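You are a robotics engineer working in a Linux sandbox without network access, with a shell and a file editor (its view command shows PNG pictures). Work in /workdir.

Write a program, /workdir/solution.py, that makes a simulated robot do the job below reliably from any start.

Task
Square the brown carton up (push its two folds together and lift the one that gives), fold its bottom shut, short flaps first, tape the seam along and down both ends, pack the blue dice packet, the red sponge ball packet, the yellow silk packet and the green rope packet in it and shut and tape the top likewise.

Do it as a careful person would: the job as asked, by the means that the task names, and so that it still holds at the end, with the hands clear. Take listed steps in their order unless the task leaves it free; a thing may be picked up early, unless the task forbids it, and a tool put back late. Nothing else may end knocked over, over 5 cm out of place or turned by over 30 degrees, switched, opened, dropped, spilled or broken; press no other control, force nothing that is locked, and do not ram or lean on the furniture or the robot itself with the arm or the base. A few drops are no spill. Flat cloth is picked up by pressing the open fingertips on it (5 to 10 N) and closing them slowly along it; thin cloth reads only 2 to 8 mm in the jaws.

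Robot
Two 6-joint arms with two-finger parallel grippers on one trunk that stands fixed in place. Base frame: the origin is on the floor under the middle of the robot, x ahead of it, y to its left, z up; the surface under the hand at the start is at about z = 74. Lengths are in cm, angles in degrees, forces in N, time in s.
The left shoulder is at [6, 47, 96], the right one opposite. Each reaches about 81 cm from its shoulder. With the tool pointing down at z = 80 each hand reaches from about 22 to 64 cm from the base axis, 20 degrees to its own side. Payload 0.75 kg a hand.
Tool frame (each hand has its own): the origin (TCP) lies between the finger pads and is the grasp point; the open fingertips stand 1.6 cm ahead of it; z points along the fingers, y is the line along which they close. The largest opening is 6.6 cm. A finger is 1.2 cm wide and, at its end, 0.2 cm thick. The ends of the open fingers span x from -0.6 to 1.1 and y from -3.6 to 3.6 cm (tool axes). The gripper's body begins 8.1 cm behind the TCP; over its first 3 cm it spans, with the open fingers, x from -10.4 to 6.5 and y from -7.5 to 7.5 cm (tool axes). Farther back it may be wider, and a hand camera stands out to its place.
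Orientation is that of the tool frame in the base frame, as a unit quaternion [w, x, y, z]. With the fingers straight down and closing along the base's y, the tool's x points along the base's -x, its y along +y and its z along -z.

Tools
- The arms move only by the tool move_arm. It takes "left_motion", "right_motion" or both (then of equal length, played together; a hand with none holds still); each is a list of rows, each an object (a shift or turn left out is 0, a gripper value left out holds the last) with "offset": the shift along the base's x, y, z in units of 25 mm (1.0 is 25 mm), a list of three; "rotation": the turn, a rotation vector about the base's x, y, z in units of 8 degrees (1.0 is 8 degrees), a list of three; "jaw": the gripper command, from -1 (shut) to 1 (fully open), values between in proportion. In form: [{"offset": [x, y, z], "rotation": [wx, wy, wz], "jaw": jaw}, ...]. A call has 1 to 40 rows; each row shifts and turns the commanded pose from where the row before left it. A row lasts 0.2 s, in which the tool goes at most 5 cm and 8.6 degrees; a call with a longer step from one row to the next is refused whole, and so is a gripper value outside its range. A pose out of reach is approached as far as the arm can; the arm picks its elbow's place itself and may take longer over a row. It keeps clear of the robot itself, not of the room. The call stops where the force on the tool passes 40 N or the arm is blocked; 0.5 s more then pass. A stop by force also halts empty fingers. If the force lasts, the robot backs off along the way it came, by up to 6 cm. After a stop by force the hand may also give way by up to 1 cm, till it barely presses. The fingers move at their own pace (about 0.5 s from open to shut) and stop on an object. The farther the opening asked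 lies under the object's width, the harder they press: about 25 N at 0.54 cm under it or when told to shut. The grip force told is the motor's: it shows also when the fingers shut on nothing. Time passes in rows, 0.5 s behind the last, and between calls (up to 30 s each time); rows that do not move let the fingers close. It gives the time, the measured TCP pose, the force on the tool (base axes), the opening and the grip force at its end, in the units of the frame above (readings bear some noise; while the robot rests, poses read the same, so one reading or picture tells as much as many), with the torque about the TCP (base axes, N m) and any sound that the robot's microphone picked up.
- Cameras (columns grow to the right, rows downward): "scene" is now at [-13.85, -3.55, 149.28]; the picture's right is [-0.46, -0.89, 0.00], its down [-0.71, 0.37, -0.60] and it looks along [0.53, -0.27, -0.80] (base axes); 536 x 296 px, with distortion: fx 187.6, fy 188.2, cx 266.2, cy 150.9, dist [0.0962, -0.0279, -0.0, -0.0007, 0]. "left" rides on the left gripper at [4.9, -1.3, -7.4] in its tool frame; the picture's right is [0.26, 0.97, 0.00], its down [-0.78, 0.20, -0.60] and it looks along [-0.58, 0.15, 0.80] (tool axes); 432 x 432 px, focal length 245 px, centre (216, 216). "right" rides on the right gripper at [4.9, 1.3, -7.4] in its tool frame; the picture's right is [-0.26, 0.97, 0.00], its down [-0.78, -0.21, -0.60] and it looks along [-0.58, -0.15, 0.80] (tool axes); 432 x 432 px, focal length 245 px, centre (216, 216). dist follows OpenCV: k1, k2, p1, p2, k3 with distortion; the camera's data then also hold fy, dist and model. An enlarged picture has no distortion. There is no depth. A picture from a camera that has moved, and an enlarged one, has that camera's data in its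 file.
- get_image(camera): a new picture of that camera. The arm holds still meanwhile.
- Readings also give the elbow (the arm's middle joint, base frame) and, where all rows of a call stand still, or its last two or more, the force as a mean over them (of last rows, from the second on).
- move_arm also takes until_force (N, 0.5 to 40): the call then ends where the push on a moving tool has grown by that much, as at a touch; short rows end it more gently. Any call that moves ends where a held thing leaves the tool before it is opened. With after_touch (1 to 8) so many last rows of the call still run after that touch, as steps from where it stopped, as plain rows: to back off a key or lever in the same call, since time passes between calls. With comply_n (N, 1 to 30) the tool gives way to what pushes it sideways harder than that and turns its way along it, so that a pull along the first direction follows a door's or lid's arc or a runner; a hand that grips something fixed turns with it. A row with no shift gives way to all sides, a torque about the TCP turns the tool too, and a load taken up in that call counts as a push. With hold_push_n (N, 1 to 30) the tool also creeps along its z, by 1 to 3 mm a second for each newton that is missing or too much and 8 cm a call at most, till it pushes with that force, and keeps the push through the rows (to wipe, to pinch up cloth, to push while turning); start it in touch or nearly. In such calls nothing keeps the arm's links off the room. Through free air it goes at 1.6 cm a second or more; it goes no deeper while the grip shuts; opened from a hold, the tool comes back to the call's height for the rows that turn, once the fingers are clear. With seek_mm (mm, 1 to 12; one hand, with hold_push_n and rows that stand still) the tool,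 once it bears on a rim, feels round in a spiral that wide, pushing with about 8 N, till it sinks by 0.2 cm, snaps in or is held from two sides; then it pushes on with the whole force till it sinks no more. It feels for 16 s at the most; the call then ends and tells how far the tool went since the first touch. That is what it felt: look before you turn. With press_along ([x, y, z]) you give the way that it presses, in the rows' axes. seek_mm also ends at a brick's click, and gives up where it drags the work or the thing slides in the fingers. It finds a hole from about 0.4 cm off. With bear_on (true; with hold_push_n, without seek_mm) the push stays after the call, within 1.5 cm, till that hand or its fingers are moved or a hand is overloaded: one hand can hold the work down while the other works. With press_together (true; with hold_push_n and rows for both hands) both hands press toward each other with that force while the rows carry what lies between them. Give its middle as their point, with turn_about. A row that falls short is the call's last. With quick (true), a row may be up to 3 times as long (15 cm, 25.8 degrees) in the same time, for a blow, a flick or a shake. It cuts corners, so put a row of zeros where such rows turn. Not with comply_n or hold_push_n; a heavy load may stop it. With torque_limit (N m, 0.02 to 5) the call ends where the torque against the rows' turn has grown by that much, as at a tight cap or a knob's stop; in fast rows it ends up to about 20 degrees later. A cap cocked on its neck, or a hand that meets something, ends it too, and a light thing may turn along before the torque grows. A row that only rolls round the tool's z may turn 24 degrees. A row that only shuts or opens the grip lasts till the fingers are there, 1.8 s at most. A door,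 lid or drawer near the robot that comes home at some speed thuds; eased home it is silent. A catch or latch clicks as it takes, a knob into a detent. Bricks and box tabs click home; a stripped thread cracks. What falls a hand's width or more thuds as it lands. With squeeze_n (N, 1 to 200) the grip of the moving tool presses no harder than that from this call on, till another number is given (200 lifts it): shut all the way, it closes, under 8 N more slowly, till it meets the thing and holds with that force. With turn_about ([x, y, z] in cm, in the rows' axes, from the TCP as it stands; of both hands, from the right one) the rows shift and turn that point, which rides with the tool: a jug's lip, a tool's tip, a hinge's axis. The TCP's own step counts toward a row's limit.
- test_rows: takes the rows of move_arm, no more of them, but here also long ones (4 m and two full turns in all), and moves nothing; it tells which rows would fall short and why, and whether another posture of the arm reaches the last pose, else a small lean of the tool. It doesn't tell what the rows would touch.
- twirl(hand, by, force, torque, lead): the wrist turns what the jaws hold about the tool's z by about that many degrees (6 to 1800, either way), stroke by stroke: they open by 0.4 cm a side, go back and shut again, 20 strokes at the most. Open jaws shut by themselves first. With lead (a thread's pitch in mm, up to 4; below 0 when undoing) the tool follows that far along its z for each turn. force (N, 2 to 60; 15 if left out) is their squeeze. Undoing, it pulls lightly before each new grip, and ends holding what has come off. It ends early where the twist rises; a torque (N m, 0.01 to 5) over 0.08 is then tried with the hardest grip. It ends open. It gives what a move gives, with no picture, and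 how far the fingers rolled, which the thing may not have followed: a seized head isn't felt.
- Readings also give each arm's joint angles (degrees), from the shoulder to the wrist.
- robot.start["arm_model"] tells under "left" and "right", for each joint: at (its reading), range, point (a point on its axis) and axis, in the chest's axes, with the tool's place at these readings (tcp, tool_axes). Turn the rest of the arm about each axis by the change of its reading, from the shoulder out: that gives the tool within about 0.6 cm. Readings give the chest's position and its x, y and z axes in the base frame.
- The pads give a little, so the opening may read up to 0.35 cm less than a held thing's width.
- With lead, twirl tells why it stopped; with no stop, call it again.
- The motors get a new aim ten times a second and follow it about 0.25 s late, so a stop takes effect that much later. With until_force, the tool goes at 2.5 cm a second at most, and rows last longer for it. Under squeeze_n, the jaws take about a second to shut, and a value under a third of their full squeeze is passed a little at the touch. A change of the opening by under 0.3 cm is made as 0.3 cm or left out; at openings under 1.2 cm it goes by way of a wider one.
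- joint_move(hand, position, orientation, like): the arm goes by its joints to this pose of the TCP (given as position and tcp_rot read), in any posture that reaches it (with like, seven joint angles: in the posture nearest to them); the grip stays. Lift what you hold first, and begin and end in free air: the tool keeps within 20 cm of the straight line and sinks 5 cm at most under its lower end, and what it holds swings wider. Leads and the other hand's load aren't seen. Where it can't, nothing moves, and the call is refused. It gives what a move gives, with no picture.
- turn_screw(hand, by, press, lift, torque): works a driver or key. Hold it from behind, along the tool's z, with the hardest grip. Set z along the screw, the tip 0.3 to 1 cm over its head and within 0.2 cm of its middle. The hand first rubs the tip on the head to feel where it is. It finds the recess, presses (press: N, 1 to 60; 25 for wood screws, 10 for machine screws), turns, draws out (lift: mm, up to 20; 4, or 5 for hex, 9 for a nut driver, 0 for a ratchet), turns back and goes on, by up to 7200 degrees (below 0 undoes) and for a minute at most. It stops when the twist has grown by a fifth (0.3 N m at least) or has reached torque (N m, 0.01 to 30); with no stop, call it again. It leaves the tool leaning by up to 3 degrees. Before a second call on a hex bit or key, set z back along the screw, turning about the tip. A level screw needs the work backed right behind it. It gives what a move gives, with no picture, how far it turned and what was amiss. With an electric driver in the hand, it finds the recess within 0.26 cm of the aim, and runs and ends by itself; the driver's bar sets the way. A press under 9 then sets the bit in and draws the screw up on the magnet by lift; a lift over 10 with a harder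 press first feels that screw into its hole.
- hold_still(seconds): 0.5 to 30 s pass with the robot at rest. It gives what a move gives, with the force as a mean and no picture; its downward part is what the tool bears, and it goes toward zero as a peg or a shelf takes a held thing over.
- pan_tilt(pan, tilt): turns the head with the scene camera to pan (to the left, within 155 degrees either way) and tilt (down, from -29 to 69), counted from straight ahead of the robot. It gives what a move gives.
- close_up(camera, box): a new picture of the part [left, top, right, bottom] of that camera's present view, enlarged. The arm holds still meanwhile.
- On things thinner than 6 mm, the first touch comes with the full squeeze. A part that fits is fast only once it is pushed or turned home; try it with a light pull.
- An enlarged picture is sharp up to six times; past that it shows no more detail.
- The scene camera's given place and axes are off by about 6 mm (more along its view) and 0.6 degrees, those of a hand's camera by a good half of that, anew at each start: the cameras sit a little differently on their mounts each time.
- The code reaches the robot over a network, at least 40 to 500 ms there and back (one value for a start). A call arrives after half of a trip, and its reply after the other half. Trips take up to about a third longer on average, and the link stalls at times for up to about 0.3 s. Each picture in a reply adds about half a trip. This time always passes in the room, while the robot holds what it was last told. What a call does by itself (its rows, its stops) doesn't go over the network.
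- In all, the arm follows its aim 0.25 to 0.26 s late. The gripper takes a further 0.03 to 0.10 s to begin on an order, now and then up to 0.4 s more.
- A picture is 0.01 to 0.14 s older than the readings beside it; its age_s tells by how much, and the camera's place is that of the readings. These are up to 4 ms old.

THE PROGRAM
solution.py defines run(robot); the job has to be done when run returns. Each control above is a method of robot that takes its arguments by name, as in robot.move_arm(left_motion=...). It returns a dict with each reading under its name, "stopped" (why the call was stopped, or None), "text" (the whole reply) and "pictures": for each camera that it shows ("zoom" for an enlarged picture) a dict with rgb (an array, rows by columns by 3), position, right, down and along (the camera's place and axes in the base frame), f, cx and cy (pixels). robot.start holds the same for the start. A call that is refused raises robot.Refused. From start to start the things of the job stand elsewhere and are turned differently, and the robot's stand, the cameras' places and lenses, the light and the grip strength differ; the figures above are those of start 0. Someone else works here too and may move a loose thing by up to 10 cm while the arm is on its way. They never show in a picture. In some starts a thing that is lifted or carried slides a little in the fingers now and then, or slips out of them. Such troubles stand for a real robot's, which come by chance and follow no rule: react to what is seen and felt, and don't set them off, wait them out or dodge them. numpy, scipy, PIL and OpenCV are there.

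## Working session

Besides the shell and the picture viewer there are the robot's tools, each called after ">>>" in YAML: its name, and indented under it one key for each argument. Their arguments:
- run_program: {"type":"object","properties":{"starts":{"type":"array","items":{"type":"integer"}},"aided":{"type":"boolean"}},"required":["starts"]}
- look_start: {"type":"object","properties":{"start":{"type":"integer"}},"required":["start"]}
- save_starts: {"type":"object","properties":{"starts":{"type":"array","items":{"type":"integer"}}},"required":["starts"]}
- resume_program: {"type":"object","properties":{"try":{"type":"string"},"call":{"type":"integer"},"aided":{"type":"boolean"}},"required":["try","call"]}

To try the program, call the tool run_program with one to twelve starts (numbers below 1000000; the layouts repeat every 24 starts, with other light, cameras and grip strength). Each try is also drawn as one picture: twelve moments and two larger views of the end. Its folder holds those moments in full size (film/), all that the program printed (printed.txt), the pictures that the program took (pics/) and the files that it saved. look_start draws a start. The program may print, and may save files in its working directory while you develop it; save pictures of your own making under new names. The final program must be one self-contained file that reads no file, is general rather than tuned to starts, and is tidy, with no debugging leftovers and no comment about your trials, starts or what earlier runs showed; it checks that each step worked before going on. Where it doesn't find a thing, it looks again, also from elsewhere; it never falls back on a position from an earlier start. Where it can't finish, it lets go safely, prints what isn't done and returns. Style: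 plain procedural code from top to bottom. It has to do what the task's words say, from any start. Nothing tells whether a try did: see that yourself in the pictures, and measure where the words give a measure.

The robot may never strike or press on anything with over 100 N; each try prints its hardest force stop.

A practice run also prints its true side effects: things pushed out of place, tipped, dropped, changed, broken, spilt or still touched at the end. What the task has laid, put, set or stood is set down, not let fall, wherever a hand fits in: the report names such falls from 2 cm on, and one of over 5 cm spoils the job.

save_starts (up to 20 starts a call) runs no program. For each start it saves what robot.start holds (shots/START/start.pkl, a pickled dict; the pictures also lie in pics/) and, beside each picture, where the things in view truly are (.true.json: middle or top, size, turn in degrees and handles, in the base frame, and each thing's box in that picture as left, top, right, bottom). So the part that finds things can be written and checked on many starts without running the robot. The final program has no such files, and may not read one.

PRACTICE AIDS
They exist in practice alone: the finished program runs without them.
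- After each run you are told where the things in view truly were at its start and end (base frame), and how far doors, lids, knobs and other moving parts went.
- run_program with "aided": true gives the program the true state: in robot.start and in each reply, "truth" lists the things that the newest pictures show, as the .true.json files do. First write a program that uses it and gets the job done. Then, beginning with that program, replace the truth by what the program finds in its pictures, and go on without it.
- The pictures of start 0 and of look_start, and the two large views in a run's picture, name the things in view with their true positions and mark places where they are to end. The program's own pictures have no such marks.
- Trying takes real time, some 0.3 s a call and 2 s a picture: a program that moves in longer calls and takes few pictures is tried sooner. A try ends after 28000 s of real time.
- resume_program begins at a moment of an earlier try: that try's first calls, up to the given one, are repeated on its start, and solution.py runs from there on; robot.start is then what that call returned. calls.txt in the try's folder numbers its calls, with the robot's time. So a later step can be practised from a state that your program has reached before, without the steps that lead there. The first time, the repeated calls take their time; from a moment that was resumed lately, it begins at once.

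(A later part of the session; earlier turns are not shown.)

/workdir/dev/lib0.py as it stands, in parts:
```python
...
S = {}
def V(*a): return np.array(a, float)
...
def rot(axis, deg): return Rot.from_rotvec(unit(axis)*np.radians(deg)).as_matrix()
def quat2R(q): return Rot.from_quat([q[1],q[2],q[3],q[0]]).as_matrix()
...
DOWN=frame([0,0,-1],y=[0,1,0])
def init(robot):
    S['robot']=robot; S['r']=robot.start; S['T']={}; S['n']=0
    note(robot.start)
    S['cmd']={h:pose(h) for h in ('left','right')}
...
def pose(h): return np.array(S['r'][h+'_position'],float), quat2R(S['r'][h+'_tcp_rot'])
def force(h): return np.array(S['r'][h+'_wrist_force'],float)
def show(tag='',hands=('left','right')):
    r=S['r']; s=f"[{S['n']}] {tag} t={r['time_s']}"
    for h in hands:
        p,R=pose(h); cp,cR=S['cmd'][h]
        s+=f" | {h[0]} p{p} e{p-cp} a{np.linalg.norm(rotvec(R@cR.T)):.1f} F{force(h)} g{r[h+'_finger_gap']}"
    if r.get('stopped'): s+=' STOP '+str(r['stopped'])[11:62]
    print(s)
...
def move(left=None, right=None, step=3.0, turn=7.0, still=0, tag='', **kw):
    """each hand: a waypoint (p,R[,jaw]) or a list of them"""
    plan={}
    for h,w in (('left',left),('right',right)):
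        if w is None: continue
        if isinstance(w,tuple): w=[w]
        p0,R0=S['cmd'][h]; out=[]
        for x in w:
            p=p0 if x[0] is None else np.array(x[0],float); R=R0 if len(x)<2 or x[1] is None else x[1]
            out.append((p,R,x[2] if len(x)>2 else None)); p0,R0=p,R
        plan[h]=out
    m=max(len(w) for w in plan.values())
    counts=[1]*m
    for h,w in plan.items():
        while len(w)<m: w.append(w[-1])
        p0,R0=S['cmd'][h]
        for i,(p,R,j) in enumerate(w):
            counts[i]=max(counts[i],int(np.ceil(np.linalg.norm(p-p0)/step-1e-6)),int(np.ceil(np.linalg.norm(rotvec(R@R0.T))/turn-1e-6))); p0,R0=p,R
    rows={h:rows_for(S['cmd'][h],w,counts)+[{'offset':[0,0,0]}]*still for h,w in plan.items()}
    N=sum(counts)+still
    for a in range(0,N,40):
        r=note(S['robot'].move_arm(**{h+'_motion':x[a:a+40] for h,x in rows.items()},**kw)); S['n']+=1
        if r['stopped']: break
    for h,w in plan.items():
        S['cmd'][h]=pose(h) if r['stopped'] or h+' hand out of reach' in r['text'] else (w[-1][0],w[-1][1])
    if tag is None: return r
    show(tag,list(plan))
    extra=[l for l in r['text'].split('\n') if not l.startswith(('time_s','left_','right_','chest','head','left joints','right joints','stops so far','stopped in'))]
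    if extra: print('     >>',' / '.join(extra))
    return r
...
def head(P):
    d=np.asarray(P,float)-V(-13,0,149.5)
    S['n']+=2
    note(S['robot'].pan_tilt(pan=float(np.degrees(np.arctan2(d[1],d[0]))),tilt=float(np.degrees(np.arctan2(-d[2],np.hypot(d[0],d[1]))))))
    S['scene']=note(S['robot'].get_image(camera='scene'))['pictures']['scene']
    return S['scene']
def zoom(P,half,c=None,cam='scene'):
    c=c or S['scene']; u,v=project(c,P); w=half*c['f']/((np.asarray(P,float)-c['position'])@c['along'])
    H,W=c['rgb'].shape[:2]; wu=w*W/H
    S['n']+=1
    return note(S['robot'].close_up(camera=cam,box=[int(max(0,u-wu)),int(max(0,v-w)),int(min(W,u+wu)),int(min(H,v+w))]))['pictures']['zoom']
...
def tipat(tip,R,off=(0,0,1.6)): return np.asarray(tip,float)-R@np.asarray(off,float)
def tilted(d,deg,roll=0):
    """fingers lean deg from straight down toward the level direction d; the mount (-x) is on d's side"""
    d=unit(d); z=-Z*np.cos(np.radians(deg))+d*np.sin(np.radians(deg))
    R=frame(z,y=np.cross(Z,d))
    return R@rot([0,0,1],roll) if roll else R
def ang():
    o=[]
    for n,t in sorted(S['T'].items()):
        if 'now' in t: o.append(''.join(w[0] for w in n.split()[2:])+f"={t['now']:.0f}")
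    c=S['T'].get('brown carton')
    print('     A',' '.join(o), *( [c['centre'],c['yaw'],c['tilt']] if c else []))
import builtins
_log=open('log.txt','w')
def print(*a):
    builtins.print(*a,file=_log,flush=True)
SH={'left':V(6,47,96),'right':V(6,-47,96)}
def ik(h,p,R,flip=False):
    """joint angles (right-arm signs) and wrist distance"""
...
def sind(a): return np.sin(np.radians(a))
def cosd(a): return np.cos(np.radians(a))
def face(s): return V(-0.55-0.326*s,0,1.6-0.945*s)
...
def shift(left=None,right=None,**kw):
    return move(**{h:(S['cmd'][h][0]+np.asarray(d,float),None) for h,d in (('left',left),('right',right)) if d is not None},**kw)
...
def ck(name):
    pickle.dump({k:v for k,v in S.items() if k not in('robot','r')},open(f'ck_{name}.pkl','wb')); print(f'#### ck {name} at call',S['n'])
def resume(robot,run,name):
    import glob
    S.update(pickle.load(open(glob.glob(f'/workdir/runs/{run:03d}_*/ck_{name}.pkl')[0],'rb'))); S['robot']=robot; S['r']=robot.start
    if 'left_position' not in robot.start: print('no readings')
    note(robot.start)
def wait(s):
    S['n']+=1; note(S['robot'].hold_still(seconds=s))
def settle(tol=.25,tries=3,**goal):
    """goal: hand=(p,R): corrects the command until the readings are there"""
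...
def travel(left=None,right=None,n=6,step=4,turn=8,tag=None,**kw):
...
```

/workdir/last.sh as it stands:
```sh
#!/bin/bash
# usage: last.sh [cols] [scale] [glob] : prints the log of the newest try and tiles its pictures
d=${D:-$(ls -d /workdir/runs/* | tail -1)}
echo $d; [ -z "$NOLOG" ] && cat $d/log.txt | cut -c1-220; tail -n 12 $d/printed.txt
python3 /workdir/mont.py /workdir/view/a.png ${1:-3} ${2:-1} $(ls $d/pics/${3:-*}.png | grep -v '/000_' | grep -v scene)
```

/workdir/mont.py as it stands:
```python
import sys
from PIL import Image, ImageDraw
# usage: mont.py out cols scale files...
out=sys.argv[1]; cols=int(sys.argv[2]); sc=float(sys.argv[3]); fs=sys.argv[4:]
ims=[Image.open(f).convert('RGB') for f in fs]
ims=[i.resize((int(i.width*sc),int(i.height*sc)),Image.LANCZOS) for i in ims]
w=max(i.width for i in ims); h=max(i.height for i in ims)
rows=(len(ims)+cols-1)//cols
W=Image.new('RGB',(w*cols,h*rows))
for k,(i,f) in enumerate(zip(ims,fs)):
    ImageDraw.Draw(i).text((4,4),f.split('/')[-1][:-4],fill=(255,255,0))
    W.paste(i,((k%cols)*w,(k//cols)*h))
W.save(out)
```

View /workdir/view/a.png

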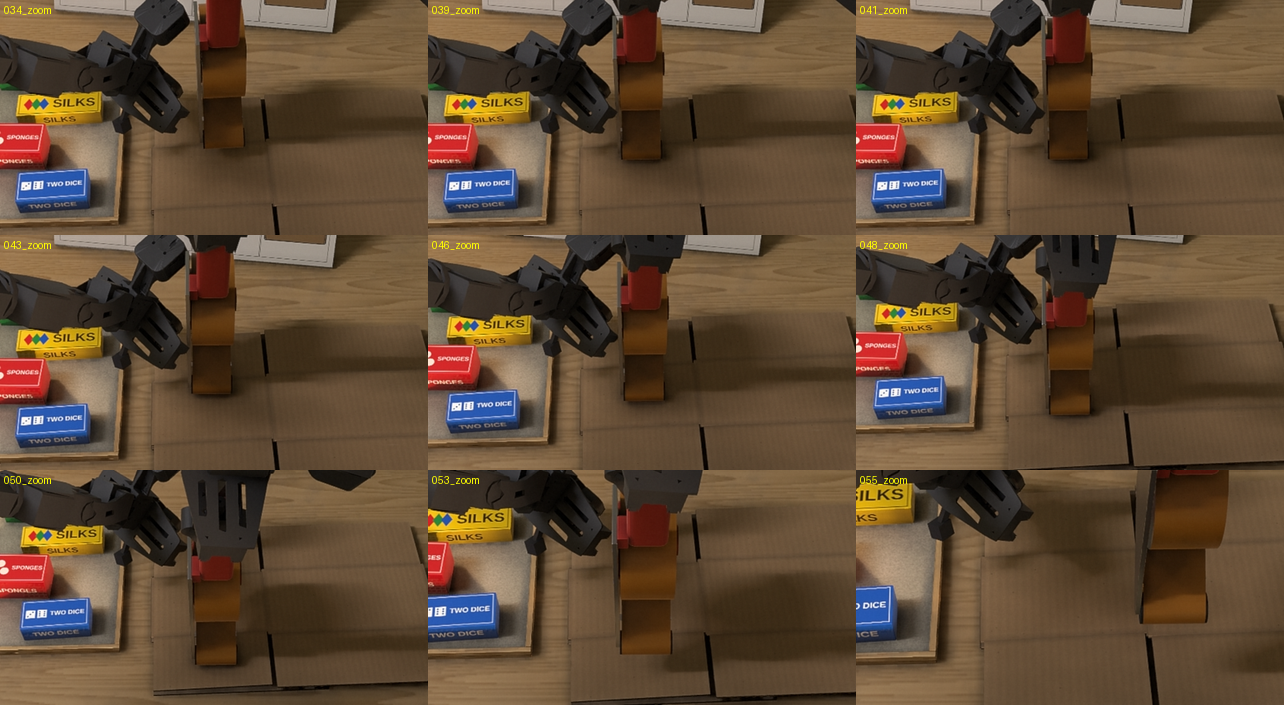

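```bash
cd /workdir; python3 - <<'E'
s=open('dev/lib0.py').read()
s=s.replace("    if tag is None: return r\n    show(tag,list(plan))","    for h in plan:\n        if not r['stopped'] and 'out of reach' not in r['text']: _dat.write(json.dumps([h,list(map(float,S['cmd'][h][0])),S['cmd'][h][1].tolist(),r[h+'_joint angles'],r[h+'_position'],r[h+'_tcp_rot'],r[h+'_wrist_force'],r[h+'_torque']],default=lambda a:a.tolist())+'\\n'); _dat.flush()\n    if tag is None: return r\n    show(tag,list(plan))")
s=s.replace("def init(robot):","_dat=open('dat.jsonl','w')\ndef init(robot):")
s+='''
def under(s): return V(0.55+0.326*s,0,1.6-0.945*s)
def track(h,way,mask=V(1,1,0),gain=.7,cap=4,tag=None,each=None,**kw):
    """way: (p,R,push) ; the error along mask is fed back"""
    bias=S['cmd'][h][0]-pose(h)[0]; bias=bias*mask*.5
    for k,(p,R,push) in enumerate(way):
        r=move(**{h:(p+push+bias,R)},tag=tag,**kw)
        if r['stopped']: return False
        bias=bias+gain*(p-pose(h)[0])*mask
        if np.linalg.norm(bias)>cap: bias*=cap/np.linalg.norm(bias)
        if each: each(k)
    return True
'''
open('dev/lib0.py','w').write(s)
E
cat > dev/e14.py <<'E'
def fold(h,H,n,t0,t1,last,look):
    """H: middle of the hinge; n: inward"""
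    def at(a,r): return H+r*(Z*cosd(a)+n*sind(a))
    R=tilted(n,t0); p=tipat(at(0,7.4),R,under(2.2))
    travel(**{h:(p+Z*5,R,-1)}); settle(**{h:(p+Z*1.5,R)}); look()
    way=[(tipat(at(a,7.4),R,under(2.2)),R,-Z*d) for a,d in ((0,1.5),(10,1.7),(20,1.7),(32,1.5),(45,1.3))]
    for a in range(60,last+1,15):
        R=tilted(n,t0+(t1-t0)*min(1,(a-45)/75)); r=np.interp(a,(60,135),(5.3,4.3))
        way.append((tipat(at(a,r)+.3*(Z*sind(a)-n*cosd(a)),R,under(0)),R,-Z*1.3))
    track(h,way,tag='w',each=lambda k: look() if k%2==0 else None,step=.7,turn=3)
    look(); wait(6); look()
    shift(**{h:Z*5+n*.5},step=1.5,tag=None); shift(**{h:Z*7-n*4},tag=None); wait(2); look()
def run(robot):
    resume(robot,25,'stood')
    M=V(40,-14.4,91.6); head(M); u=rot(Z,-98)[:,0]; w=np.cross(Z,u)
    def look(t=''):
        zoom(M,20); ang()
    fold('right',M+u*11.1,-u,35,10,135,look)
    travel(right=(V(38,-38,108),DOWN))
    ck('one')
    M[:2]=S['T']['brown carton inside']['top'][:2]
    fold('left',M-u*11.1,u,40,30,120,look)
    ck('short')
E
cat dev/lib0.py dev/e14.py > solution.py
```

```text
(no output)
```

>>> resume_program:
  try: "025_start21"
  call: 61
  aided: true

```text
start 21: the program ran to its end; ended at 140 s after 59 calls; force stops 1, the hardest at 40 N; side effects: none; picture: runs/030_start21/film.png
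truly, at the start (base frame, cm): brown carton middle [37.4, -4.2, 74.2], turned -88.0 degrees; blue dice packet middle [34.2, 18.6, 76.0], turned -86.0 degrees; brown carton inside top [33.0, -4.3, 81.8], turned -88.0 degrees; red sponge ball packet middle [40.6, 24.2, 76.5], turned -91.0 degrees; yellow silk packet middle [47.3, 19.4, 75.8], turned -87.0 degrees; green rope packet middle [53.5, 23.5, 76.3], turned -92.0 degrees; brown carton left bottom flap middle [28.8, -1.0, 74.8], turned to 0.0 degrees (shut 90.0, open 0.0); brown carton front bottom flap middle [28.5, -4.5, 74.2], turned to 0.0 degrees (shut 90.0, open 0.0); stock tray middle [43.7, 21.3, 74.6], turned -89.0 degrees; brown carton left wall middle [37.3, -0.7, 74.8], turned to 2.0 degrees (shut 90.0, open 0.0); brown carton back bottom flap middle [29.1, -19.5, 75.1], turned to 0.0 degrees (shut 90.0, open 0.0); brown carton back wall middle [38.0, -19.2, 75.1], turned to 178.0 degrees (shut 90.0, open 0.0); brown carton left top flap middle [45.8, -0.4, 74.8], turned to 0.0 degrees (shut 90.0, open 0.0); brown carton front top flap middle [46.3, -3.9, 74.2], turned to 0.0 degrees (shut 90.0, open 0.0); brown carton back top flap middle [46.8, -18.8, 75.1], turned to 0.0 degrees (shut 90.0, open 0.0); red tape gun middle [44.3, -37.6, 76.9], turned 12.0 degrees
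truly, at the end (base frame, cm): brown carton middle [32.7, -12.1, 86.6], turned -98.0 degrees; blue dice packet middle [34.2, 18.6, 76.0], turned -86.0 degrees; red sponge ball packet middle [40.6, 24.2, 76.5], turned -91.0 degrees; yellow silk packet middle [47.3, 19.4, 75.8], turned -87.0 degrees; green rope packet middle [53.5, 23.5, 76.3], turned -92.0 degrees; brown carton left bottom flap middle [41.7, -3.7, 94.8], turned to 24.2 degrees (shut 90.0, open 0.0); brown carton front bottom flap middle [32.8, -12.2, 95.5], turned to 1.4 degrees (shut 90.0, open 0.0); brown carton back bottom flap middle [48.0, -14.3, 95.5], turned to -0.7 degrees (shut 90.0, open 0.0); brown carton left wall middle [41.9, -2.1, 86.6], turned to 90.2 degrees (shut 90.0, open 0.0); brown carton back wall middle [47.9, -14.3, 86.6], turned to 89.8 degrees (shut 90.0, open 0.0); brown carton right bottom flap middle [38.7, -24.3, 95.1], turned to -0.9 degrees (shut 90.0, open 0.0); brown carton right wall middle [38.7, -24.3, 86.6], turned to 90.2 degrees (shut 90.0, open 0.0); brown carton left top flap middle [41.9, -2.1, 78.2], turned to -0.0 degrees (shut 90.0, open 0.0); brown carton front top flap middle [32.8, -12.2, 77.8], turned to 1.4 degrees (shut 90.0, open 0.0); brown carton right top flap middle [38.7, -24.3, 78.2], turned to -0.0 degrees (shut 90.0, open 0.0); red tape gun middle [45.0, -38.0, 76.9], turned 11.0 degrees
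truly, parts that move: brown carton left bottom flap turns from 90 (shut) to 0 (open) degrees: 0 at the start, -2.2 to 52.1 on the way, 24.2 at the end; brown carton front bottom flap turns from 90 (shut) to 0 (open) degrees: 0 at the start, -0.3 to 1.5 on the way, 1.4 at the end; brown carton left wall turns from 90 (shut) to 0 (open) degrees: 2 at the start, 2 to 91.8 on the way, 90.2 at the end; brown carton back bottom flap turns from 90 (shut) to 0 (open) degrees: 0 at the start, -0.7 to 1.1 on the way, -0.7 at the end; brown carton back wall turns from 90 (shut) to 0 (open) degrees: 178 at the start, 88.2 to 178 on the way, 89.8 at the end; brown carton left top flap turns from 90 (shut) to 0 (open) degrees: 0 at the start, 0 to 0 on the way, -0 at the end; brown carton front top flap turns from 90 (shut) to 0 (open) degrees: 0 at the start, -0.3 to 4.5 on the way, 1.4 at the end; brown carton back top flap turns from 90 (shut) to 0 (open) degrees: 0 at the start, -0.2 to 2.3 on the way, 0.1 at the end
```

```bash
cd /workdir; ./last.sh 5 0.55
```

```text
/workdir/runs/030_start21
     A bbf=1 btf=0 bw=91 fbf=1 ftf=1 lbf=0 ltf=0 lw=89 rbf=-0 rtf=-0 rw=89 [32.4, -13.3, 86.6] -98.0 90
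[69] w t=83.2 | r p[ 38.6 -24.   98.3] e[-0.2  0.1  0.5] a0.8 F[1.  0.3 5.7] g0.0
     A bbf=1 btf=0 bw=91 fbf=1 ftf=1 lbf=0 ltf=0 lw=89 rbf=-2 rtf=-0 rw=89 [32.3, -13.6, 86.8] -98.0 90
[71] w t=84.3 | r p[ 38.6 -23.   97.7] e[-0.4 -0.1  0.1] a0.6 F[-6.5 -3.5  0.9] g0.0
[72] w t=85.5 | r p[ 38.9 -21.7  97.2] e[-0.4 -0.2 -0. ] a0.6 F[-7.  -4.7 -0.3] g0.0
     A bbf=1 btf=0 bw=91 fbf=1 ftf=1 lbf=0 ltf=0 lw=89 rbf=-2 rtf=-0 rw=89 [32.4, -13.5, 86.6] -98.0 90
[74] w t=86.7 | r p[ 39.1 -20.2  96.7] e[-0.5 -0.2 -0. ] a0.6 F[-7.5 -4.9 -1.2] g0.0
[75] w t=87.9 | r p[ 39.4 -19.   95.8] e[-0.4 -0.3 -0.1] a0.5 F[-7.6 -4.8  0.7] g0.0
     A bbf=1 btf=0 bw=91 fbf=1 ftf=1 lbf=0 ltf=0 lw=89 rbf=-2 rtf=-0 rw=89 [32.4, -13.5, 86.6] -98.0 90
[77] w t=89.3 | r p[ 39.5 -20.9  94.8] e[ 0.   0.2 -0.1] a0.7 F[ 5.1  3.3 -0.1] g0.0
[78] w t=90.3 | r p[ 38.9 -21.   93.6] e[-0.3 -0.1  0. ] a0.5 F[-7.5 -4.5 -0.4] g0.0
     A bbf=1 btf=0 bw=91 fbf=1 ftf=1 lbf=0 ltf=0 lw=89 rbf=-2 rtf=-0 rw=89 [32.4, -13.6, 86.6] -99.0 90
[80] w t=91.4 | r p[ 39.  -20.6  92.3] e[-0.4 -0.1 -0. ] a0.6 F[-8.3 -5.3 -1.3] g0.0
[81] w t=92.3 | r p[ 39.5 -20.6  91.7] e[ 0.1 -0.1  0.6] a1.6 F[-8.5 -6.   7.4] g0.0
     A bbf=-0 btf=2 bw=92 fbf=-0 ftf=-0 lbf=0 ltf=0 lw=88 rbf=2 rtf=-0 rw=88 [32.6, -13.6, 86.6] -99.0 90
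[83] w t=93.4 | r p[ 39.4 -21.   91.1] e[0.3 0.  1.1] a2.2 F[-1.7 -3.  13.2] g0.0
[84] w t=94.3 | r p[ 39.3 -21.4  91. ] e[0.5 0.6 1.8] a2.7 F[ 5.2  4.  24.3] g0.0
     A bbf=-1 btf=0 bw=92 fbf=-0 ftf=2 lbf=0 ltf=0 lw=88 rbf=4 rtf=-0 rw=88 [32.3, -13.8, 86.8] -99.0 90
     A bbf=-1 btf=0 bw=92 fbf=-0 ftf=2 lbf=0 ltf=0 lw=88 rbf=4 rtf=-0 rw=88 [32.3, -13.8, 86.8] -99.0 90
     A bbf=-1 btf=0 bw=92 fbf=-0 ftf=2 lbf=0 ltf=0 lw=88 rbf=4 rtf=-0 rw=88 [32.3, -13.8, 86.8] -99.0 90
     A bbf=-1 btf=-0 bw=92 fbf=-0 ftf=2 lbf=0 ltf=0 lw=88 rbf=-1 rtf=-0 rw=88 [32.2, -13.5, 86.6] -99.0 90
#### ck one at call 93
     A bbf=-1 btf=-0 bw=92 fbf=-0 ftf=2 lbf=0 ltf=0 lw=88 rbf=-1 rtf=-0 rw=88 [32.1, -13.8, 86.6] -99.0 90
[99] w t=117.8 | l p[40.9 -5.7 98.2] e[ 0.2 -0.8  0.3] a1.7 F[-13.4  11.8  -0.9] g0.0
     A bbf=-1 btf=0 bw=92 fbf=-0 ftf=2 lbf=-2 ltf=0 lw=88 rbf=-1 rtf=-0 rw=88 [32.0, -12.4, 86.9] -102.0 90
[101] w t=118.8 | l p[40.9 -6.6 97.9] e[ 0.3 -0.8  0.3] a1.8 F[-14.   14.9  -2.4] g0.0
[102] w t=119.9 | l p[40.9 -7.6 97.9] e[ 0.4 -0.6  0.6] a1.5 F[-14.8  16.9  -0.4] g0.0
     A bbf=-1 btf=1 bw=92 fbf=-0 ftf=0 lbf=5 ltf=0 lw=88 rbf=-1 rtf=-0 rw=88 [32.1, -12.6, 86.6] -102.0 90
[104] w t=121.2 | l p[40.8 -9.  97.7] e[ 0.6 -0.5  0.9] a1.4 F[-13.9  16.8   2. ] g0.0
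[105] w t=122.5 | l p[ 40.4 -10.6  97.2] e[ 0.6 -0.7  1.2] a1.6 F[-11.8  14.3   4.4] g0.0
     A bbf=-1 btf=2 bw=91 fbf=-0 ftf=1 lbf=27 ltf=0 lw=89 rbf=-1 rtf=-0 rw=89 [32.0, -13.1, 86.6] -102.0 90
[107] w t=124.2 | l p[40.5 -8.3 95.6] e[ 0.4 -1.1  0.8] a1.9 F[ 12.6 -15.8  11.2] g0.0
[108] w t=125.1 | l p[40.5 -8.3 95.5] e[ 0.3 -1.   2. ] a2.4 F[-9.2 11.3 10.5] g0.0
     A bbf=-1 btf=0 bw=90 fbf=-0 ftf=4 lbf=52 ltf=0 lw=90 rbf=-1 rtf=-0 rw=90 [32.4, -10.3, 88.6] -101.0 90
[110] w t=126.2 | l p[40.5 -8.7 95.4] e[ 0.2 -1.3  3.1] a3.5 F[-10.3  11.7  15.3] g0.0
[111] w t=127.2 | l p[40.6 -8.6 95.3] e[ 0.2 -1.6  4.3] a4.7 F[-1.8  2.8 23.7] g0.0
     A bbf=-1 btf=0 bw=90 fbf=0 ftf=4 lbf=52 ltf=0 lw=90 rbf=-1 rtf=-0 rw=90 [32.4, -10.6, 88.4] -100.0 90
[113] w t=128.5 | l p[40.6 -8.3 95.6] e[0. 0. 0.] a0.0 F[-9.  10.4 -0.4] g0.0 STOP row 2 (left hand): the force on the tool passed its
     A bbf=-1 btf=0 bw=88 fbf=2 ftf=4 lbf=48 ltf=0 lw=92 rbf=-1 rtf=-0 rw=92 [32.3, -10.8, 88.3] -99.0 90
     A bbf=-1 btf=0 bw=88 fbf=1 ftf=4 lbf=46 ltf=-0 lw=92 rbf=-1 rtf=-0 rw=92 [32.4, -10.9, 88.2] -99.0 90
     A bbf=-1 btf=0 bw=90 fbf=1 ftf=1 lbf=24 ltf=-0 lw=90 rbf=-1 rtf=-0 rw=90 [32.7, -12.1, 86.6] -98.0 90
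#### ck short at call 120
```

View /workdir/view/a.png

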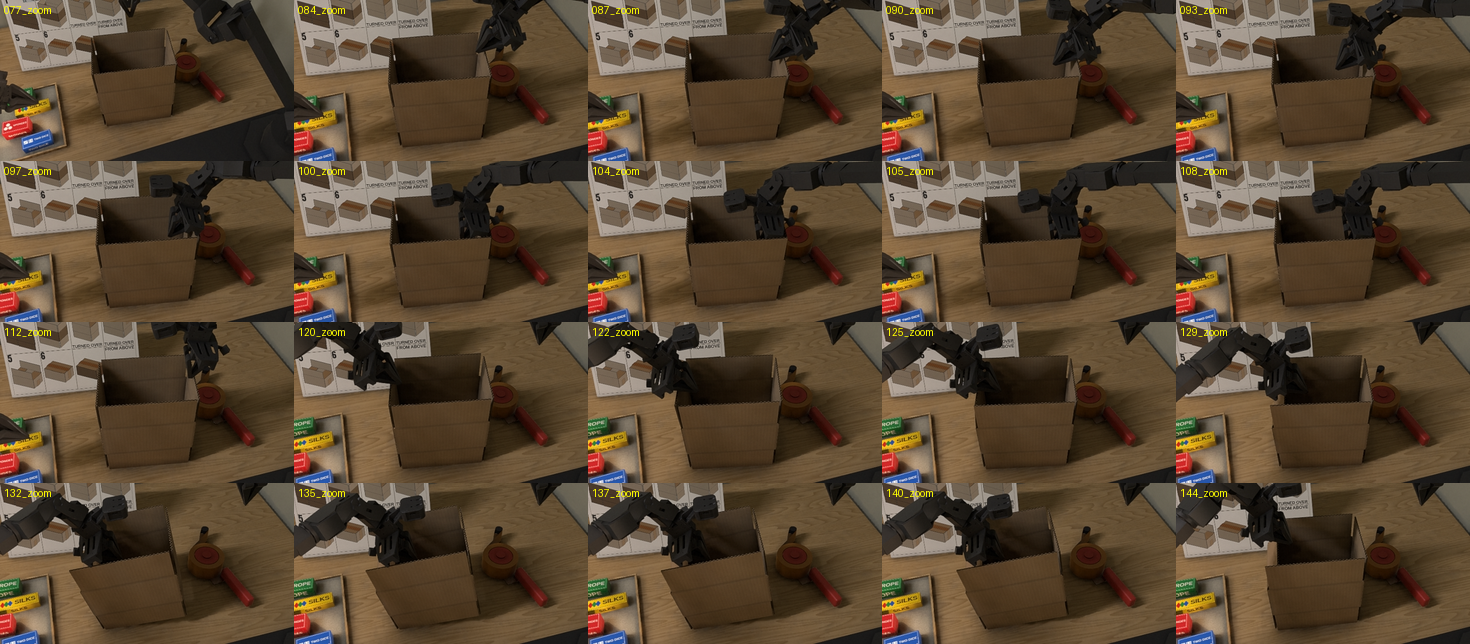

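```bash
cd /workdir; cat > dev/e14.py <<'E'
def fold(h,H,n,t0,t1,last,look,hold=6,roll=0):
    """H: middle of the hinge; n: inward"""
    def at(a,r): return H+r*(Z*cosd(a)+n*sind(a))
    side=V(-1 if roll else 1,1,1)
    R=tilted(-n,t0,roll); p=tipat(at(0,7.3),R,under(2.4)*side)
    print('ik',ik(h,p,R))
    travel(**{h:(p+Z*6,R,-1)}); settle(**{h:(p+Z*1.5,R)}); look()
    way=[(tipat(at(a,7.3),R,under(2.4)*side),R,-Z*d) for a,d in ((2,1.7),(11,1.9),(21,1.9),(33,1.7),(46,1.5))]
    for a in range(60,last+1,15):
        R=tilted(-n,t0+(t1-t0)*min(1,(a-45)/50),roll); r=np.interp(a,(60,135),(5.0,4.3))
        way.append((tipat(at(a,r)+.3*(Z*sind(a)-n*cosd(a)),R,(0,0,1.6)),R,-Z*1.4))
    track(h,way,tag='w',each=lambda k: look() if k%2==0 else None,step=.7,turn=3)
    wait(hold); look()
    shift(**{h:Z*5+n*.5},step=1.5,tag=None); shift(**{h:Z*8},tag=None); wait(2); look()
def run(robot):
    resume(robot,25,'stood')
    M=V(40,-14.4,91.6); head(M); u=rot(Z,-98)[:,0]; w=np.cross(Z,u)
    def look(t=''):
        zoom(M,20); ang()
    fold('right',M-u*11.1,u,32,3,135,look)
    ck('one')
    M[:2]=S['T']['brown carton inside']['top'][:2]
    fold('right',M+u*11.1,-u,25,0,135,look,roll=180)
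    ck('short')
E
cat dev/lib0.py dev/e14.py > solution.py
```

```text
(no output)
```

>>> resume_program:
  try: "025_start21"
  call: 61
  aided: true

```text
start 21: the program ran to its end; ended at 137 s after 58 calls; force stops 0; side effects: none; picture: runs/031_start21/film.png
truly, at the start (base frame, cm): brown carton middle [37.4, -4.2, 74.2], turned -88.0 degrees; blue dice packet middle [34.2, 18.6, 76.0], turned -86.0 degrees; brown carton inside top [33.0, -4.3, 81.8], turned -88.0 degrees; red sponge ball packet middle [40.6, 24.2, 76.5], turned -91.0 degrees; yellow silk packet middle [47.3, 19.4, 75.8], turned -87.0 degrees; green rope packet middle [53.5, 23.5, 76.3], turned -92.0 degrees; brown carton left bottom flap middle [28.8, -1.0, 74.8], turned to 0.0 degrees (shut 90.0, open 0.0); brown carton front bottom flap middle [28.5, -4.5, 74.2], turned to 0.0 degrees (shut 90.0, open 0.0); stock tray middle [43.7, 21.3, 74.6], turned -89.0 degrees; brown carton left wall middle [37.3, -0.7, 74.8], turned to 2.0 degrees (shut 90.0, open 0.0); brown carton back bottom flap middle [29.1, -19.5, 75.1], turned to 0.0 degrees (shut 90.0, open 0.0); brown carton back wall middle [38.0, -19.2, 75.1], turned to 178.0 degrees (shut 90.0, open 0.0); brown carton left top flap middle [45.8, -0.4, 74.8], turned to 0.0 degrees (shut 90.0, open 0.0); brown carton front top flap middle [46.3, -3.9, 74.2], turned to 0.0 degrees (shut 90.0, open 0.0); brown carton back top flap middle [46.8, -18.8, 75.1], turned to 0.0 degrees (shut 90.0, open 0.0); red tape gun middle [44.3, -37.6, 76.9], turned 12.0 degrees
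truly, at the end (base frame, cm): brown carton middle [30.0, -22.6, 86.7], turned -103.0 degrees; blue dice packet middle [34.2, 18.6, 76.0], turned -86.0 degrees; brown carton inside top [37.5, -24.3, 91.1], turned -103.0 degrees; red sponge ball packet middle [40.6, 24.2, 76.5], turned -91.0 degrees; yellow silk packet middle [47.3, 19.4, 75.8], turned -87.0 degrees; green rope packet middle [53.5, 23.5, 76.3], turned -92.0 degrees; brown carton back bottom flap middle [44.7, -27.1, 95.5], turned to -0.0 degrees (shut 90.0, open 0.0); brown carton right bottom flap middle [35.6, -33.6, 94.4], turned to 35.4 degrees (shut 90.0, open 0.0); brown carton front bottom flap middle [30.1, -22.6, 95.5], turned to 1.1 degrees (shut 90.0, open 0.0); brown carton left bottom flap middle [39.5, -15.1, 94.9], turned to 19.1 degrees (shut 90.0, open 0.0); brown carton back wall middle [44.7, -27.1, 86.7], turned to 94.4 degrees (shut 90.0, open 0.0); brown carton right wall middle [34.9, -35.8, 86.7], turned to 85.6 degrees (shut 90.0, open 0.0); brown carton left wall middle [39.9, -13.9, 86.6], turned to 85.6 degrees (shut 90.0, open 0.0); stock tray middle [43.7, 21.3, 74.6], turned -89.0 degrees; brown carton back top flap middle [44.6, -27.1, 77.8], turned to 1.4 degrees (shut 90.0, open 0.0); brown carton right top flap middle [34.9, -35.7, 78.2], turned to 1.2 degrees (shut 90.0, open 0.0)
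truly, parts that move: brown carton left bottom flap turns from 90 (shut) to 0 (open) degrees: 0 at the start, 0 to 43 on the way, 19.1 at the end; brown carton front bottom flap turns from 90 (shut) to 0 (open) degrees: 0 at the start, 0 to 1.1 on the way, 1.1 at the end; brown carton left wall turns from 90 (shut) to 0 (open) degrees: 2 at the start, 2 to 89.6 on the way, 85.6 at the end; brown carton back bottom flap turns from 90 (shut) to 0 (open) degrees: 0 at the start, -0.8 to 1.1 on the way, -0 at the end; brown carton back wall turns from 90 (shut) to 0 (open) degrees: 178 at the start, 90.4 to 178 on the way, 94.4 at the end; brown carton left top flap turns from 90 (shut) to 0 (open) degrees: 0 at the start, 0 to 0 on the way, 0 at the end; brown carton front top flap turns from 90 (shut) to 0 (open) degrees: 0 at the start, 0 to 3.9 on the way, 1.4 at the end; brown carton back top flap turns from 90 (shut) to 0 (open) degrees: 0 at the start, 0 to 1.4 on the way, 1.4 at the end
```

```bash
cd /workdir; ./last.sh 5 0.55
```

```text
/workdir/runs/031_start21
ik (array([ 45.3,  27.1,  70.6,  22. ,  57.7, -44.5]), np.float64(52.63017053063578))
     A bbf=1 btf=0 bw=91 fbf=1 ftf=1 lbf=0 ltf=0 lw=89 rbf=-0 rtf=-0 rw=89 [32.4, -13.3, 86.6] -98.0 90
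[69] w t=83.7 | r p[41.7 -2.1 98.1] e[-0.1  0.2  0.8] a1.0 F[2.2 2.6 8.6] g0.0
     A bbf=1 btf=0 bw=91 fbf=1 ftf=1 lbf=7 ltf=0 lw=89 rbf=-0 rtf=-0 rw=89 [32.4, -13.3, 86.6] -98.0 90
[71] w t=84.8 | r p[41.3 -3.  97. ] e[-0.3  0.5 -0. ] a0.5 F[ 8.5 10.7  6.7] g0.0
[72] w t=85.9 | r p[41.1 -4.3 96.3] e[-0.5  0.6 -0.4] a1.1 F[10.1 10.9  5. ] g0.0
     A bbf=1 btf=1 bw=91 fbf=1 ftf=1 lbf=32 ltf=0 lw=89 rbf=-0 rtf=-0 rw=89 [32.5, -13.4, 86.6] -98.0 90
[74] w t=87.2 | r p[41.1 -5.9 95.7] e[-0.5  0.5 -0.5] a1.0 F[ 9.7 10.4  2.5] g0.0
[75] w t=88.3 | r p[41.1 -7.2 95. ] e[-0.4  0.5 -0.4] a0.9 F[ 9.6 10.3  3.5] g0.0
     A bbf=1 btf=1 bw=91 fbf=1 ftf=1 lbf=43 ltf=0 lw=90 rbf=-0 rtf=-0 rw=89 [32.4, -15.4, 86.6] -99.0 90
[77] w t=89.6 | r p[41.1 -8.5 94.9] e[-0.3  0.2  0.5] a0.9 F[-6.8 -5.2  1.3] g0.0
[78] w t=90.8 | r p[40.9 -8.7 93.5] e[-0.3 -0.   0.2] a0.8 F[-7.6 -7.1  0.9] g0.0
     A bbf=1 btf=1 bw=91 fbf=1 ftf=1 lbf=32 ltf=0 lw=89 rbf=-0 rtf=-0 rw=89 [31.8, -18.9, 86.6] -98.0 90
[80] w t=92.1 | r p[41.  -8.2 92.9] e[-0.2  0.1  0.8] a1.2 F[-8.1 -8.1  6.2] g0.0
[81] w t=93.1 | r p[41.1 -7.5 92.8] e[0.  0.5 1.9] a2.9 F[-7.3 -6.6 15. ] g0.0
     A bbf=1 btf=1 bw=91 fbf=1 ftf=0 lbf=26 ltf=0 lw=89 rbf=-0 rtf=-0 rw=89 [31.9, -18.4, 87.2] -98.0 90
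[83] w t=94.1 | r p[41.2 -7.  92.8] e[0.1 0.8 2.9] a4.0 F[ 5.2  6.2 26.2] g0.0
[84] w t=95.1 | r p[41.2 -6.5 92.7] e[0.2 0.9 3.8] a4.8 F[-9.  -8.5 26.7] g0.0
     A bbf=1 btf=1 bw=91 fbf=1 ftf=0 lbf=31 ltf=0 lw=89 rbf=-0 rtf=-0 rw=89 [32.1, -17.6, 87.7] -98.0 90
     A bbf=1 btf=1 bw=92 fbf=1 ftf=1 lbf=29 ltf=0 lw=88 rbf=-0 rtf=-0 rw=89 [31.8, -17.6, 87.7] -99.0 90
     A bbf=1 btf=1 bw=93 fbf=1 ftf=1 lbf=19 ltf=0 lw=87 rbf=-0 rtf=-0 rw=87 [31.2, -18.8, 86.6] -100.0 90
#### ck one at call 91
ik (array([ 36.8,  11.8,  92.1, -17.5,  94.1, -43.7]), np.float64(46.1274756537079))
     A bbf=1 btf=1 bw=93 fbf=1 ftf=1 lbf=19 ltf=0 lw=87 rbf=-0 rtf=0 rw=87 [31.2, -18.8, 86.6] -100.0 90
[97] w t=113.0 | r p[ 37.8 -30.5  98.1] e[-0.   0.1  1. ] a1.2 F[1.4 1.7 8.8] g0.0
     A bbf=-0 btf=1 bw=94 fbf=1 ftf=2 lbf=19 ltf=0 lw=86 rbf=53 rtf=0 rw=86 [30.3, -22.1, 88.9] -100.0 89
[99] w t=114.0 | r p[ 38.  -29.7  97.4] e[ 0.  -0.2  0.5] a0.7 F[-6.7 -5.2  2.7] g0.0
[100] w t=115.2 | r p[ 38.2 -28.2  97. ] e[ 0.1 -0.1  0.6] a0.8 F[-5.6 -5.9  1.7] g0.0
     A bbf=-1 btf=0 bw=93 fbf=1 ftf=3 lbf=19 ltf=0 lw=87 rbf=64 rtf=0 rw=87 [30.4, -21.3, 88.5] -101.0 89
[102] w t=116.5 | r p[ 38.4 -26.9  96.5] e[ 0.2 -0.1  0.5] a0.8 F[-5.6 -6.4  1.7] g0.0
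[103] w t=117.6 | r p[ 38.2 -25.7  95.5] e[-0.1 -0.3  0.4] a0.2 F[-7.6 -7.4  0.6] g0.0
     A bbf=-1 btf=0 bw=93 fbf=1 ftf=2 lbf=19 ltf=0 lw=87 rbf=69 rtf=0 rw=87 [30.1, -20.5, 86.6] -102.0 90
[105] w t=118.9 | r p[ 38.4 -24.4  94. ] e[-0.2  0.1 -0.5] a1.1 F[10.5  9.3 -0.6] g0.0
[106] w t=120.1 | r p[ 38.7 -24.4  92.9] e[-0.1  0.  -0.4] a1.0 F[10.4  8.3 -0.9] g0.0
     A bbf=-1 btf=0 bw=93 fbf=1 ftf=2 lbf=19 ltf=0 lw=87 rbf=35 rtf=0 rw=87 [30.1, -20.5, 86.6] -102.0 90
[108] w t=121.3 | r p[ 38.5 -24.3  92. ] e[-0.2  0.3 -0.1] a1.0 F[9.1 7.9 2.6] g0.0
[109] w t=122.3 | r p[ 38.6 -24.1  91.8] e[-0.1  1.   0.9] a3.1 F[ 6.9  9.1 12.1] g0.0
     A bbf=-0 btf=0 bw=94 fbf=1 ftf=2 lbf=19 ltf=0 lw=86 rbf=35 rtf=0 rw=86 [30.0, -20.5, 86.7] -101.0 90
[111] w t=123.5 | r p[ 38.7 -24.2  91.7] e[0.  1.9 1.9] a5.9 F[ 6.7 11.6 20.5] g0.0
[112] w t=124.7 | r p[ 38.8 -24.8  91.7] e[0.4 2.8 2.7] a8.8 F[ 9.3 16.4 31.7] g0.0
     A bbf=-0 btf=0 bw=94 fbf=1 ftf=2 lbf=19 ltf=0 lw=86 rbf=35 rtf=0 rw=86 [29.3, -21.8, 87.2] -97.0 91
     A bbf=-0 btf=0 bw=94 fbf=1 ftf=2 lbf=19 ltf=0 lw=86 rbf=35 rtf=0 rw=86 [29.3, -21.8, 87.2] -97.0 91
     A bbf=-0 btf=1 bw=94 fbf=1 ftf=1 lbf=19 ltf=0 lw=86 rbf=35 rtf=1 rw=86 [30.0, -22.6, 86.7] -103.0 90
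#### ck short at call 119
```

View /workdir/view/a.png

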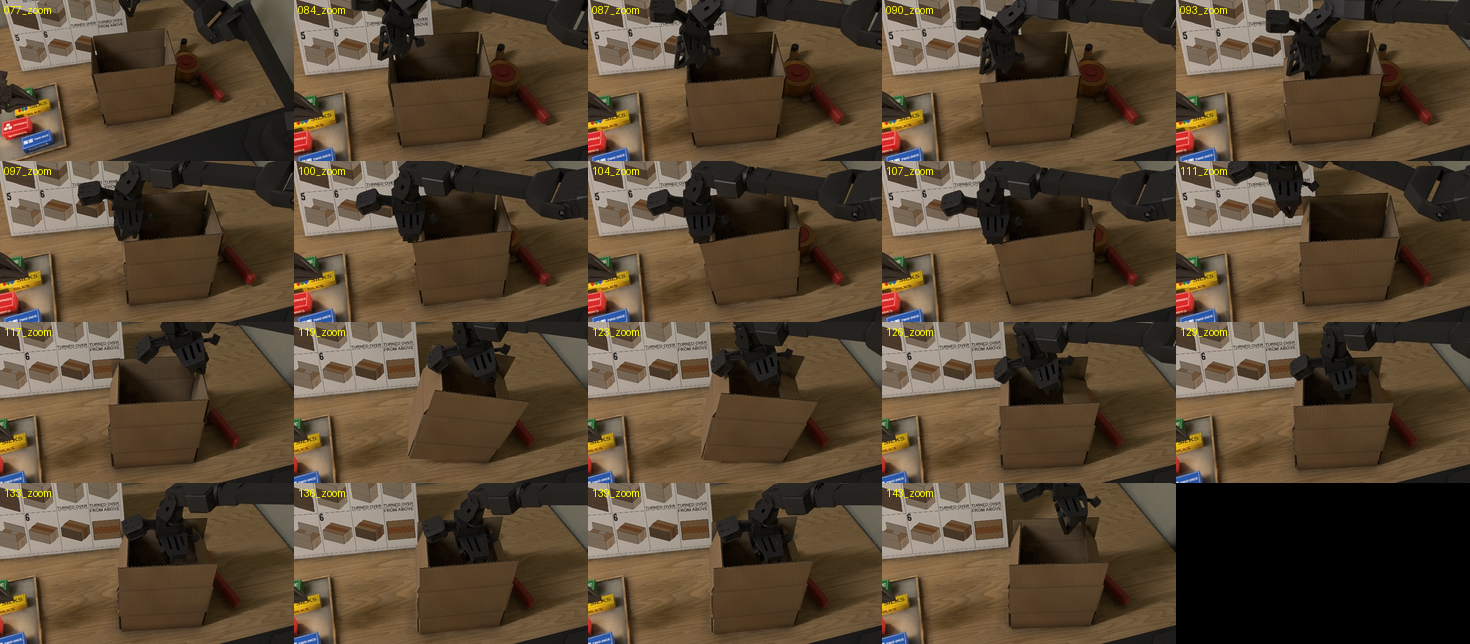

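```bash
cd /workdir; cat > dev/fitk.py <<'E'
exec(open('/workdir/dev/lib0.py').read().replace("_log=open('log.txt','w')","import sys;_log=sys.stdout").replace("_dat=open('dat.jsonl','w')",""))
import glob
np.set_printoptions(precision=2)
def jac(h,q):
    q0,q1,q3,q4,q5,q6=q; A=rot(Z,q0); B=A@rot([0,1,0],q1); C=A@rot([0,1,0],q1+q3); D=C@rot(Z,q4); E=D@rot([0,1,0],q5)
    s=SH[h]; e=s+B@V(5.96,0,30); w=e+C@V(0,0,30); p=w+E[:,2]*19.97
    ax=[Z,A[:,1],A[:,1],C[:,2],D[:,1],E[:,2]]; pt=[s,s,e,w,w,w]
    return np.array([np.r_[np.cross(a,p-o)/100,a] for a,o in zip(ax,pt)]).T,p
D={'left':[],'right':[]}
for f in glob.glob('/workdir/runs/*/dat.jsonl'):
    for l in open(f):
        h,p,R,q,mp,mq,F,T=json.loads(l); q=np.array(q)[[0,1,3,4,5,6]]*(V(-1,1,1,-1,1,-1) if h=='left' else 1)
        qc,d=ik(h,V(*p),np.array(R),q[4]<0); qm,_=ik(h,V(*mp),quat2R(mq),q[4]<0)
        if d>60: continue
        J,pp=jac(h,q); D[h].append((qm-qc,J.T@np.r_[F,T],pp-mp,qm-q))
for h,d in D.items():
    dq=np.array([x[0] for x in d]); t=np.array([x[1] for x in d]); print(h,len(d),'fk err',np.abs([x[2] for x in d]).max(0),np.abs([x[3] for x in d]).max(0))
    for j in range(6):
        a=np.polyfit(np.radians(dq[:,j]),t[:,j],1); print(j,'K %.1f off %.2f'%tuple(a),'res %.2f'%np.std(np.polyval(a,np.radians(dq[:,j]))-t[:,j]),'dq pct',np.percentile(dq[:,j],[5,25,50,75,95]),'t',np.percentile(t[:,j],[5,25,50,75,95]))
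E
python3 dev/fitk.py
```

```text
left 13 fk err [0.05 0.04 0.11] [0.06 0.17 0.47 0.12 0.27 0.12]
0 K 254.0 off -1.64 res 1.83 dq pct [0.04 0.15 0.26 0.49 0.6 ] t [-2.43 -1.78 -1.19  1.26  3.05]
1 K 73.2 off -8.59 res 3.38 dq pct [1.98 3.16 3.78 5.63 7.32] t [-10.76  -6.11  -0.75  -0.34   0.34]
2 K 7.3 off -0.29 res 3.61 dq pct [-13.07  -9.12  -8.42  -7.26  -6.49] t [-6.68 -4.72 -1.11  1.97  3.4 ]
3 K 50.1 off 0.22 res 0.24 dq pct [-2.25 -0.78 -0.58 -0.39 -0.16] t [-1.72 -0.9  -0.22  0.    0.12]
4 K -35.6 off 3.40 res 3.39 dq pct [3.77 4.18 4.68 4.85 6.38] t [-4.88 -3.61  2.44  3.2   3.73]
5 K 7.6 off 0.11 res 0.14 dq pct [-3.71 -2.08 -1.54 -0.82 -0.61] t [-0.53 -0.11 -0.04 -0.    0.06]
right 52 fk err [0.07 0.07 0.07] [0.1  0.11 0.15 0.21 0.2  0.16]
0 K 56.4 off -0.14 res 0.61 dq pct [-0.21 -0.03  0.16  0.38  1.12] t [-1.07 -0.32  0.15  0.42  1.24]
1 K 159.7 off -0.99 res 2.26 dq pct [-2.2  -0.78 -0.49  0.66  1.17] t [-11.13  -2.43  -0.71   0.31   2.05]
2 K 256.5 off -2.01 res 2.08 dq pct [-1.04 -0.4   0.08  0.55  1.01] t [-8.91 -4.03 -1.91  1.44  2.96]
3 K 8.9 off -0.02 res 0.30 dq pct [-0.4  -0.11  0.24  0.52  0.69] t [-0.48 -0.21  0.01  0.26  0.46]
4 K -64.8 off -0.50 res 1.76 dq pct [-0.72 -0.44  0.01  0.28  0.46] t [-3.13 -2.16 -0.41  1.34  1.97]
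5 K 7.8 off 0.00 res 0.07 dq pct [-1.   -0.4  -0.19  0.02  0.54] t [-0.2  -0.05 -0.02  0.03  0.07]
```

```bash
cd /workdir; cat >> dev/lib0.py <<'E'
def track2(ways,mask=V(1,1,1),gain=.7,cap=4,tag=None,each=None,**kw):
    """ways: hand -> [(p,R[,jaw])]; the error along mask is fed back"""
    bias={h:np.zeros(3) for h in ways}
    for k in range(len(next(iter(ways.values())))):
        r=move(**{h:(w[k][0]+bias[h],)+tuple(w[k][1:]) for h,w in ways.items()},tag=None,**kw)
        if tag is not None: print(f"[{S['n']}]",tag,k,*[f"{h[0]} err{pose(h)[0]-w[k][0]} b{bias[h]} F{force(h)}" for h,w in ways.items()],(r['stopped'] or '')[:50],'REACH' if 'out of reach' in r['text'] else '')
        if r['stopped']: return False
        for h,w in ways.items():
            b=bias[h]+gain*(w[k][0]-pose(h)[0])*mask
            bias[h]=b*min(1,cap/max(1e-6,np.linalg.norm(b)))
        if each: each(k)
    return True
E
cat > dev/e14.py <<'E'
def run(robot):
    resume(robot,25,'stood')
    M=V(40,-14.4,91.6); head(M); u=rot(Z,-98)[:,0]; w=np.cross(Z,u)
    def look(t=''):
        zoom(M,20); ang()
    def at(s,a,r,off=.3):
        n=-s*u; R=tilted(n,np.interp(a,(0,60,135),(40,36,28) if s<0 else (30,28,12)))
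        return (tipat(M+s*u*11.1+r*(Z*cosd(a)+n*sind(a))+off*(-n*cosd(a)+Z*sind(a)),R,under(0) if a>50 else face(0)),R,-1)
    travel(left=at(-1,0,13,3),right=at(1,0,13,3)); move(left=at(-1,0,5.5,2),right=at(1,0,5.5,2),tag=None)
    settle(left=at(-1,0,5.5,1.5)[:2],right=at(1,0,5.5,1.5)[:2]); look()
    A=[0,8,16,26,37,48,60,72,84,96,108,120,130,138,138]
    track2({h:[at(s,a,np.interp(a,(0,60,135),(5.5,5.3,4.6))) for a in A] for h,s in (('left',-1),('right',1))},tag='w',each=lambda k: look() if k%2==0 else None,step=.7,turn=3)
    wait(3); look()
    shift(left=Z*6,right=Z*6,step=1.5,tag=None); shift(left=Z*6-u*8,right=Z*8+u*5,tag=None); wait(2); look()
    ck('short')
E
cat dev/lib0.py dev/e14.py > solution.py
```

```text
(no output)
```

>>> resume_program:
  try: "025_start21"
  call: 61
  aided: true

```text
start 21: the program ran to its end; ended at 111 s after 37 calls; force stops 0; side effects: none; picture: runs/032_start21/film.png
truly, at the start (base frame, cm): brown carton middle [37.4, -4.2, 74.2], turned -88.0 degrees; blue dice packet middle [34.2, 18.6, 76.0], turned -86.0 degrees; brown carton inside top [33.0, -4.3, 81.8], turned -88.0 degrees; red sponge ball packet middle [40.6, 24.2, 76.5], turned -91.0 degrees; yellow silk packet middle [47.3, 19.4, 75.8], turned -87.0 degrees; green rope packet middle [53.5, 23.5, 76.3], turned -92.0 degrees; brown carton left bottom flap middle [28.8, -1.0, 74.8], turned to 0.0 degrees (shut 90.0, open 0.0); brown carton front bottom flap middle [28.5, -4.5, 74.2], turned to 0.0 degrees (shut 90.0, open 0.0); stock tray middle [43.7, 21.3, 74.6], turned -89.0 degrees; brown carton left wall middle [37.3, -0.7, 74.8], turned to 2.0 degrees (shut 90.0, open 0.0); brown carton back bottom flap middle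 [29.1, -19.5, 75.1], turned to 0.0 degrees (shut 90.0, open 0.0); brown carton back wall middle [38.0, -19.2, 75.1], turned to 178.0 degrees (shut 90.0, open 0.0); brown carton left top flap middle [45.8, -0.4, 74.8], turned to 0.0 degrees (shut 90.0, open 0.0); brown carton front top flap middle [46.3, -3.9, 74.2], turned to 0.0 degrees (shut 90.0, open 0.0); brown carton back top flap middle [46.8, -18.8, 75.1], turned to 0.0 degrees (shut 90.0, open 0.0); red tape gun middle [44.3, -37.6, 76.9], turned 12.0 degrees
truly, at the end (base frame, cm): brown carton middle [32.3, -13.0, 86.6], turned -99.0 degrees; blue dice packet middle [34.2, 18.6, 76.0], turned -86.0 degrees; brown carton inside top [39.8, -14.2, 91.1], turned -99.0 degrees; red sponge ball packet middle [40.6, 24.2, 76.5], turned -91.0 degrees; yellow silk packet middle [47.3, 19.4, 75.8], turned -87.0 degrees; green rope packet middle [53.5, 23.5, 76.3], turned -92.0 degrees; brown carton right bottom flap middle [38.8, -21.9, 92.0], turned to 79.7 degrees (shut 90.0, open 0.0); brown carton left bottom flap middle [40.8, -7.2, 91.7], turned to 85.0 degrees (shut 90.0, open 0.0); brown carton left wall middle [41.5, -3.4, 86.6], turned to 87.4 degrees (shut 90.0, open 0.0); brown carton back bottom flap middle [47.4, -16.0, 95.5], turned to -1.5 degrees (shut 90.0, open 0.0); brown carton right wall middle [38.1, -25.6, 86.6], turned to 87.4 degrees (shut 90.0, open 0.0); brown carton front bottom flap middle [32.2, -13.0, 95.5], turned to -1.4 degrees (shut 90.0, open 0.0); brown carton back wall middle [47.3, -16.0, 86.6], turned to 92.6 degrees (shut 90.0, open 0.0); brown carton left top flap middle [41.5, -3.4, 78.2], turned to -0.0 degrees (shut 90.0, open 0.0); brown carton right top flap middle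 [38.1, -25.5, 78.2], turned to 0.0 degrees (shut 90.0, open 0.0); brown carton front top flap middle [32.3, -13.0, 77.8], turned to 1.1 degrees (shut 90.0, open 0.0)
truly, parts that move: brown carton left bottom flap turns from 90 (shut) to 0 (open) degrees: 0 at the start, 0 to 143.9 on the way, 85 at the end; brown carton front bottom flap turns from 90 (shut) to 0 (open) degrees: 0 at the start, -4 to 0.8 on the way, -1.4 at the end; brown carton left wall turns from 90 (shut) to 0 (open) degrees: 2 at the start, 2 to 88.8 on the way, 87.4 at the end; brown carton back bottom flap turns from 90 (shut) to 0 (open) degrees: 0 at the start, -2.5 to 1.1 on the way, -1.5 at the end; brown carton back wall turns from 90 (shut) to 0 (open) degrees: 178 at the start, 91.2 to 178 on the way, 92.6 at the end; brown carton left top flap turns from 90 (shut) to 0 (open) degrees: 0 at the start, 0 to 0 on the way, -0 at the end; brown carton front top flap turns from 90 (shut) to 0 (open) degrees: 0 at the start, 0 to 2.5 on the way, 1.1 at the end; brown carton back top flap turns from 90 (shut) to 0 (open) degrees: 0 at the start, -1 to 0.7 on the way, 0.7 at the end
```

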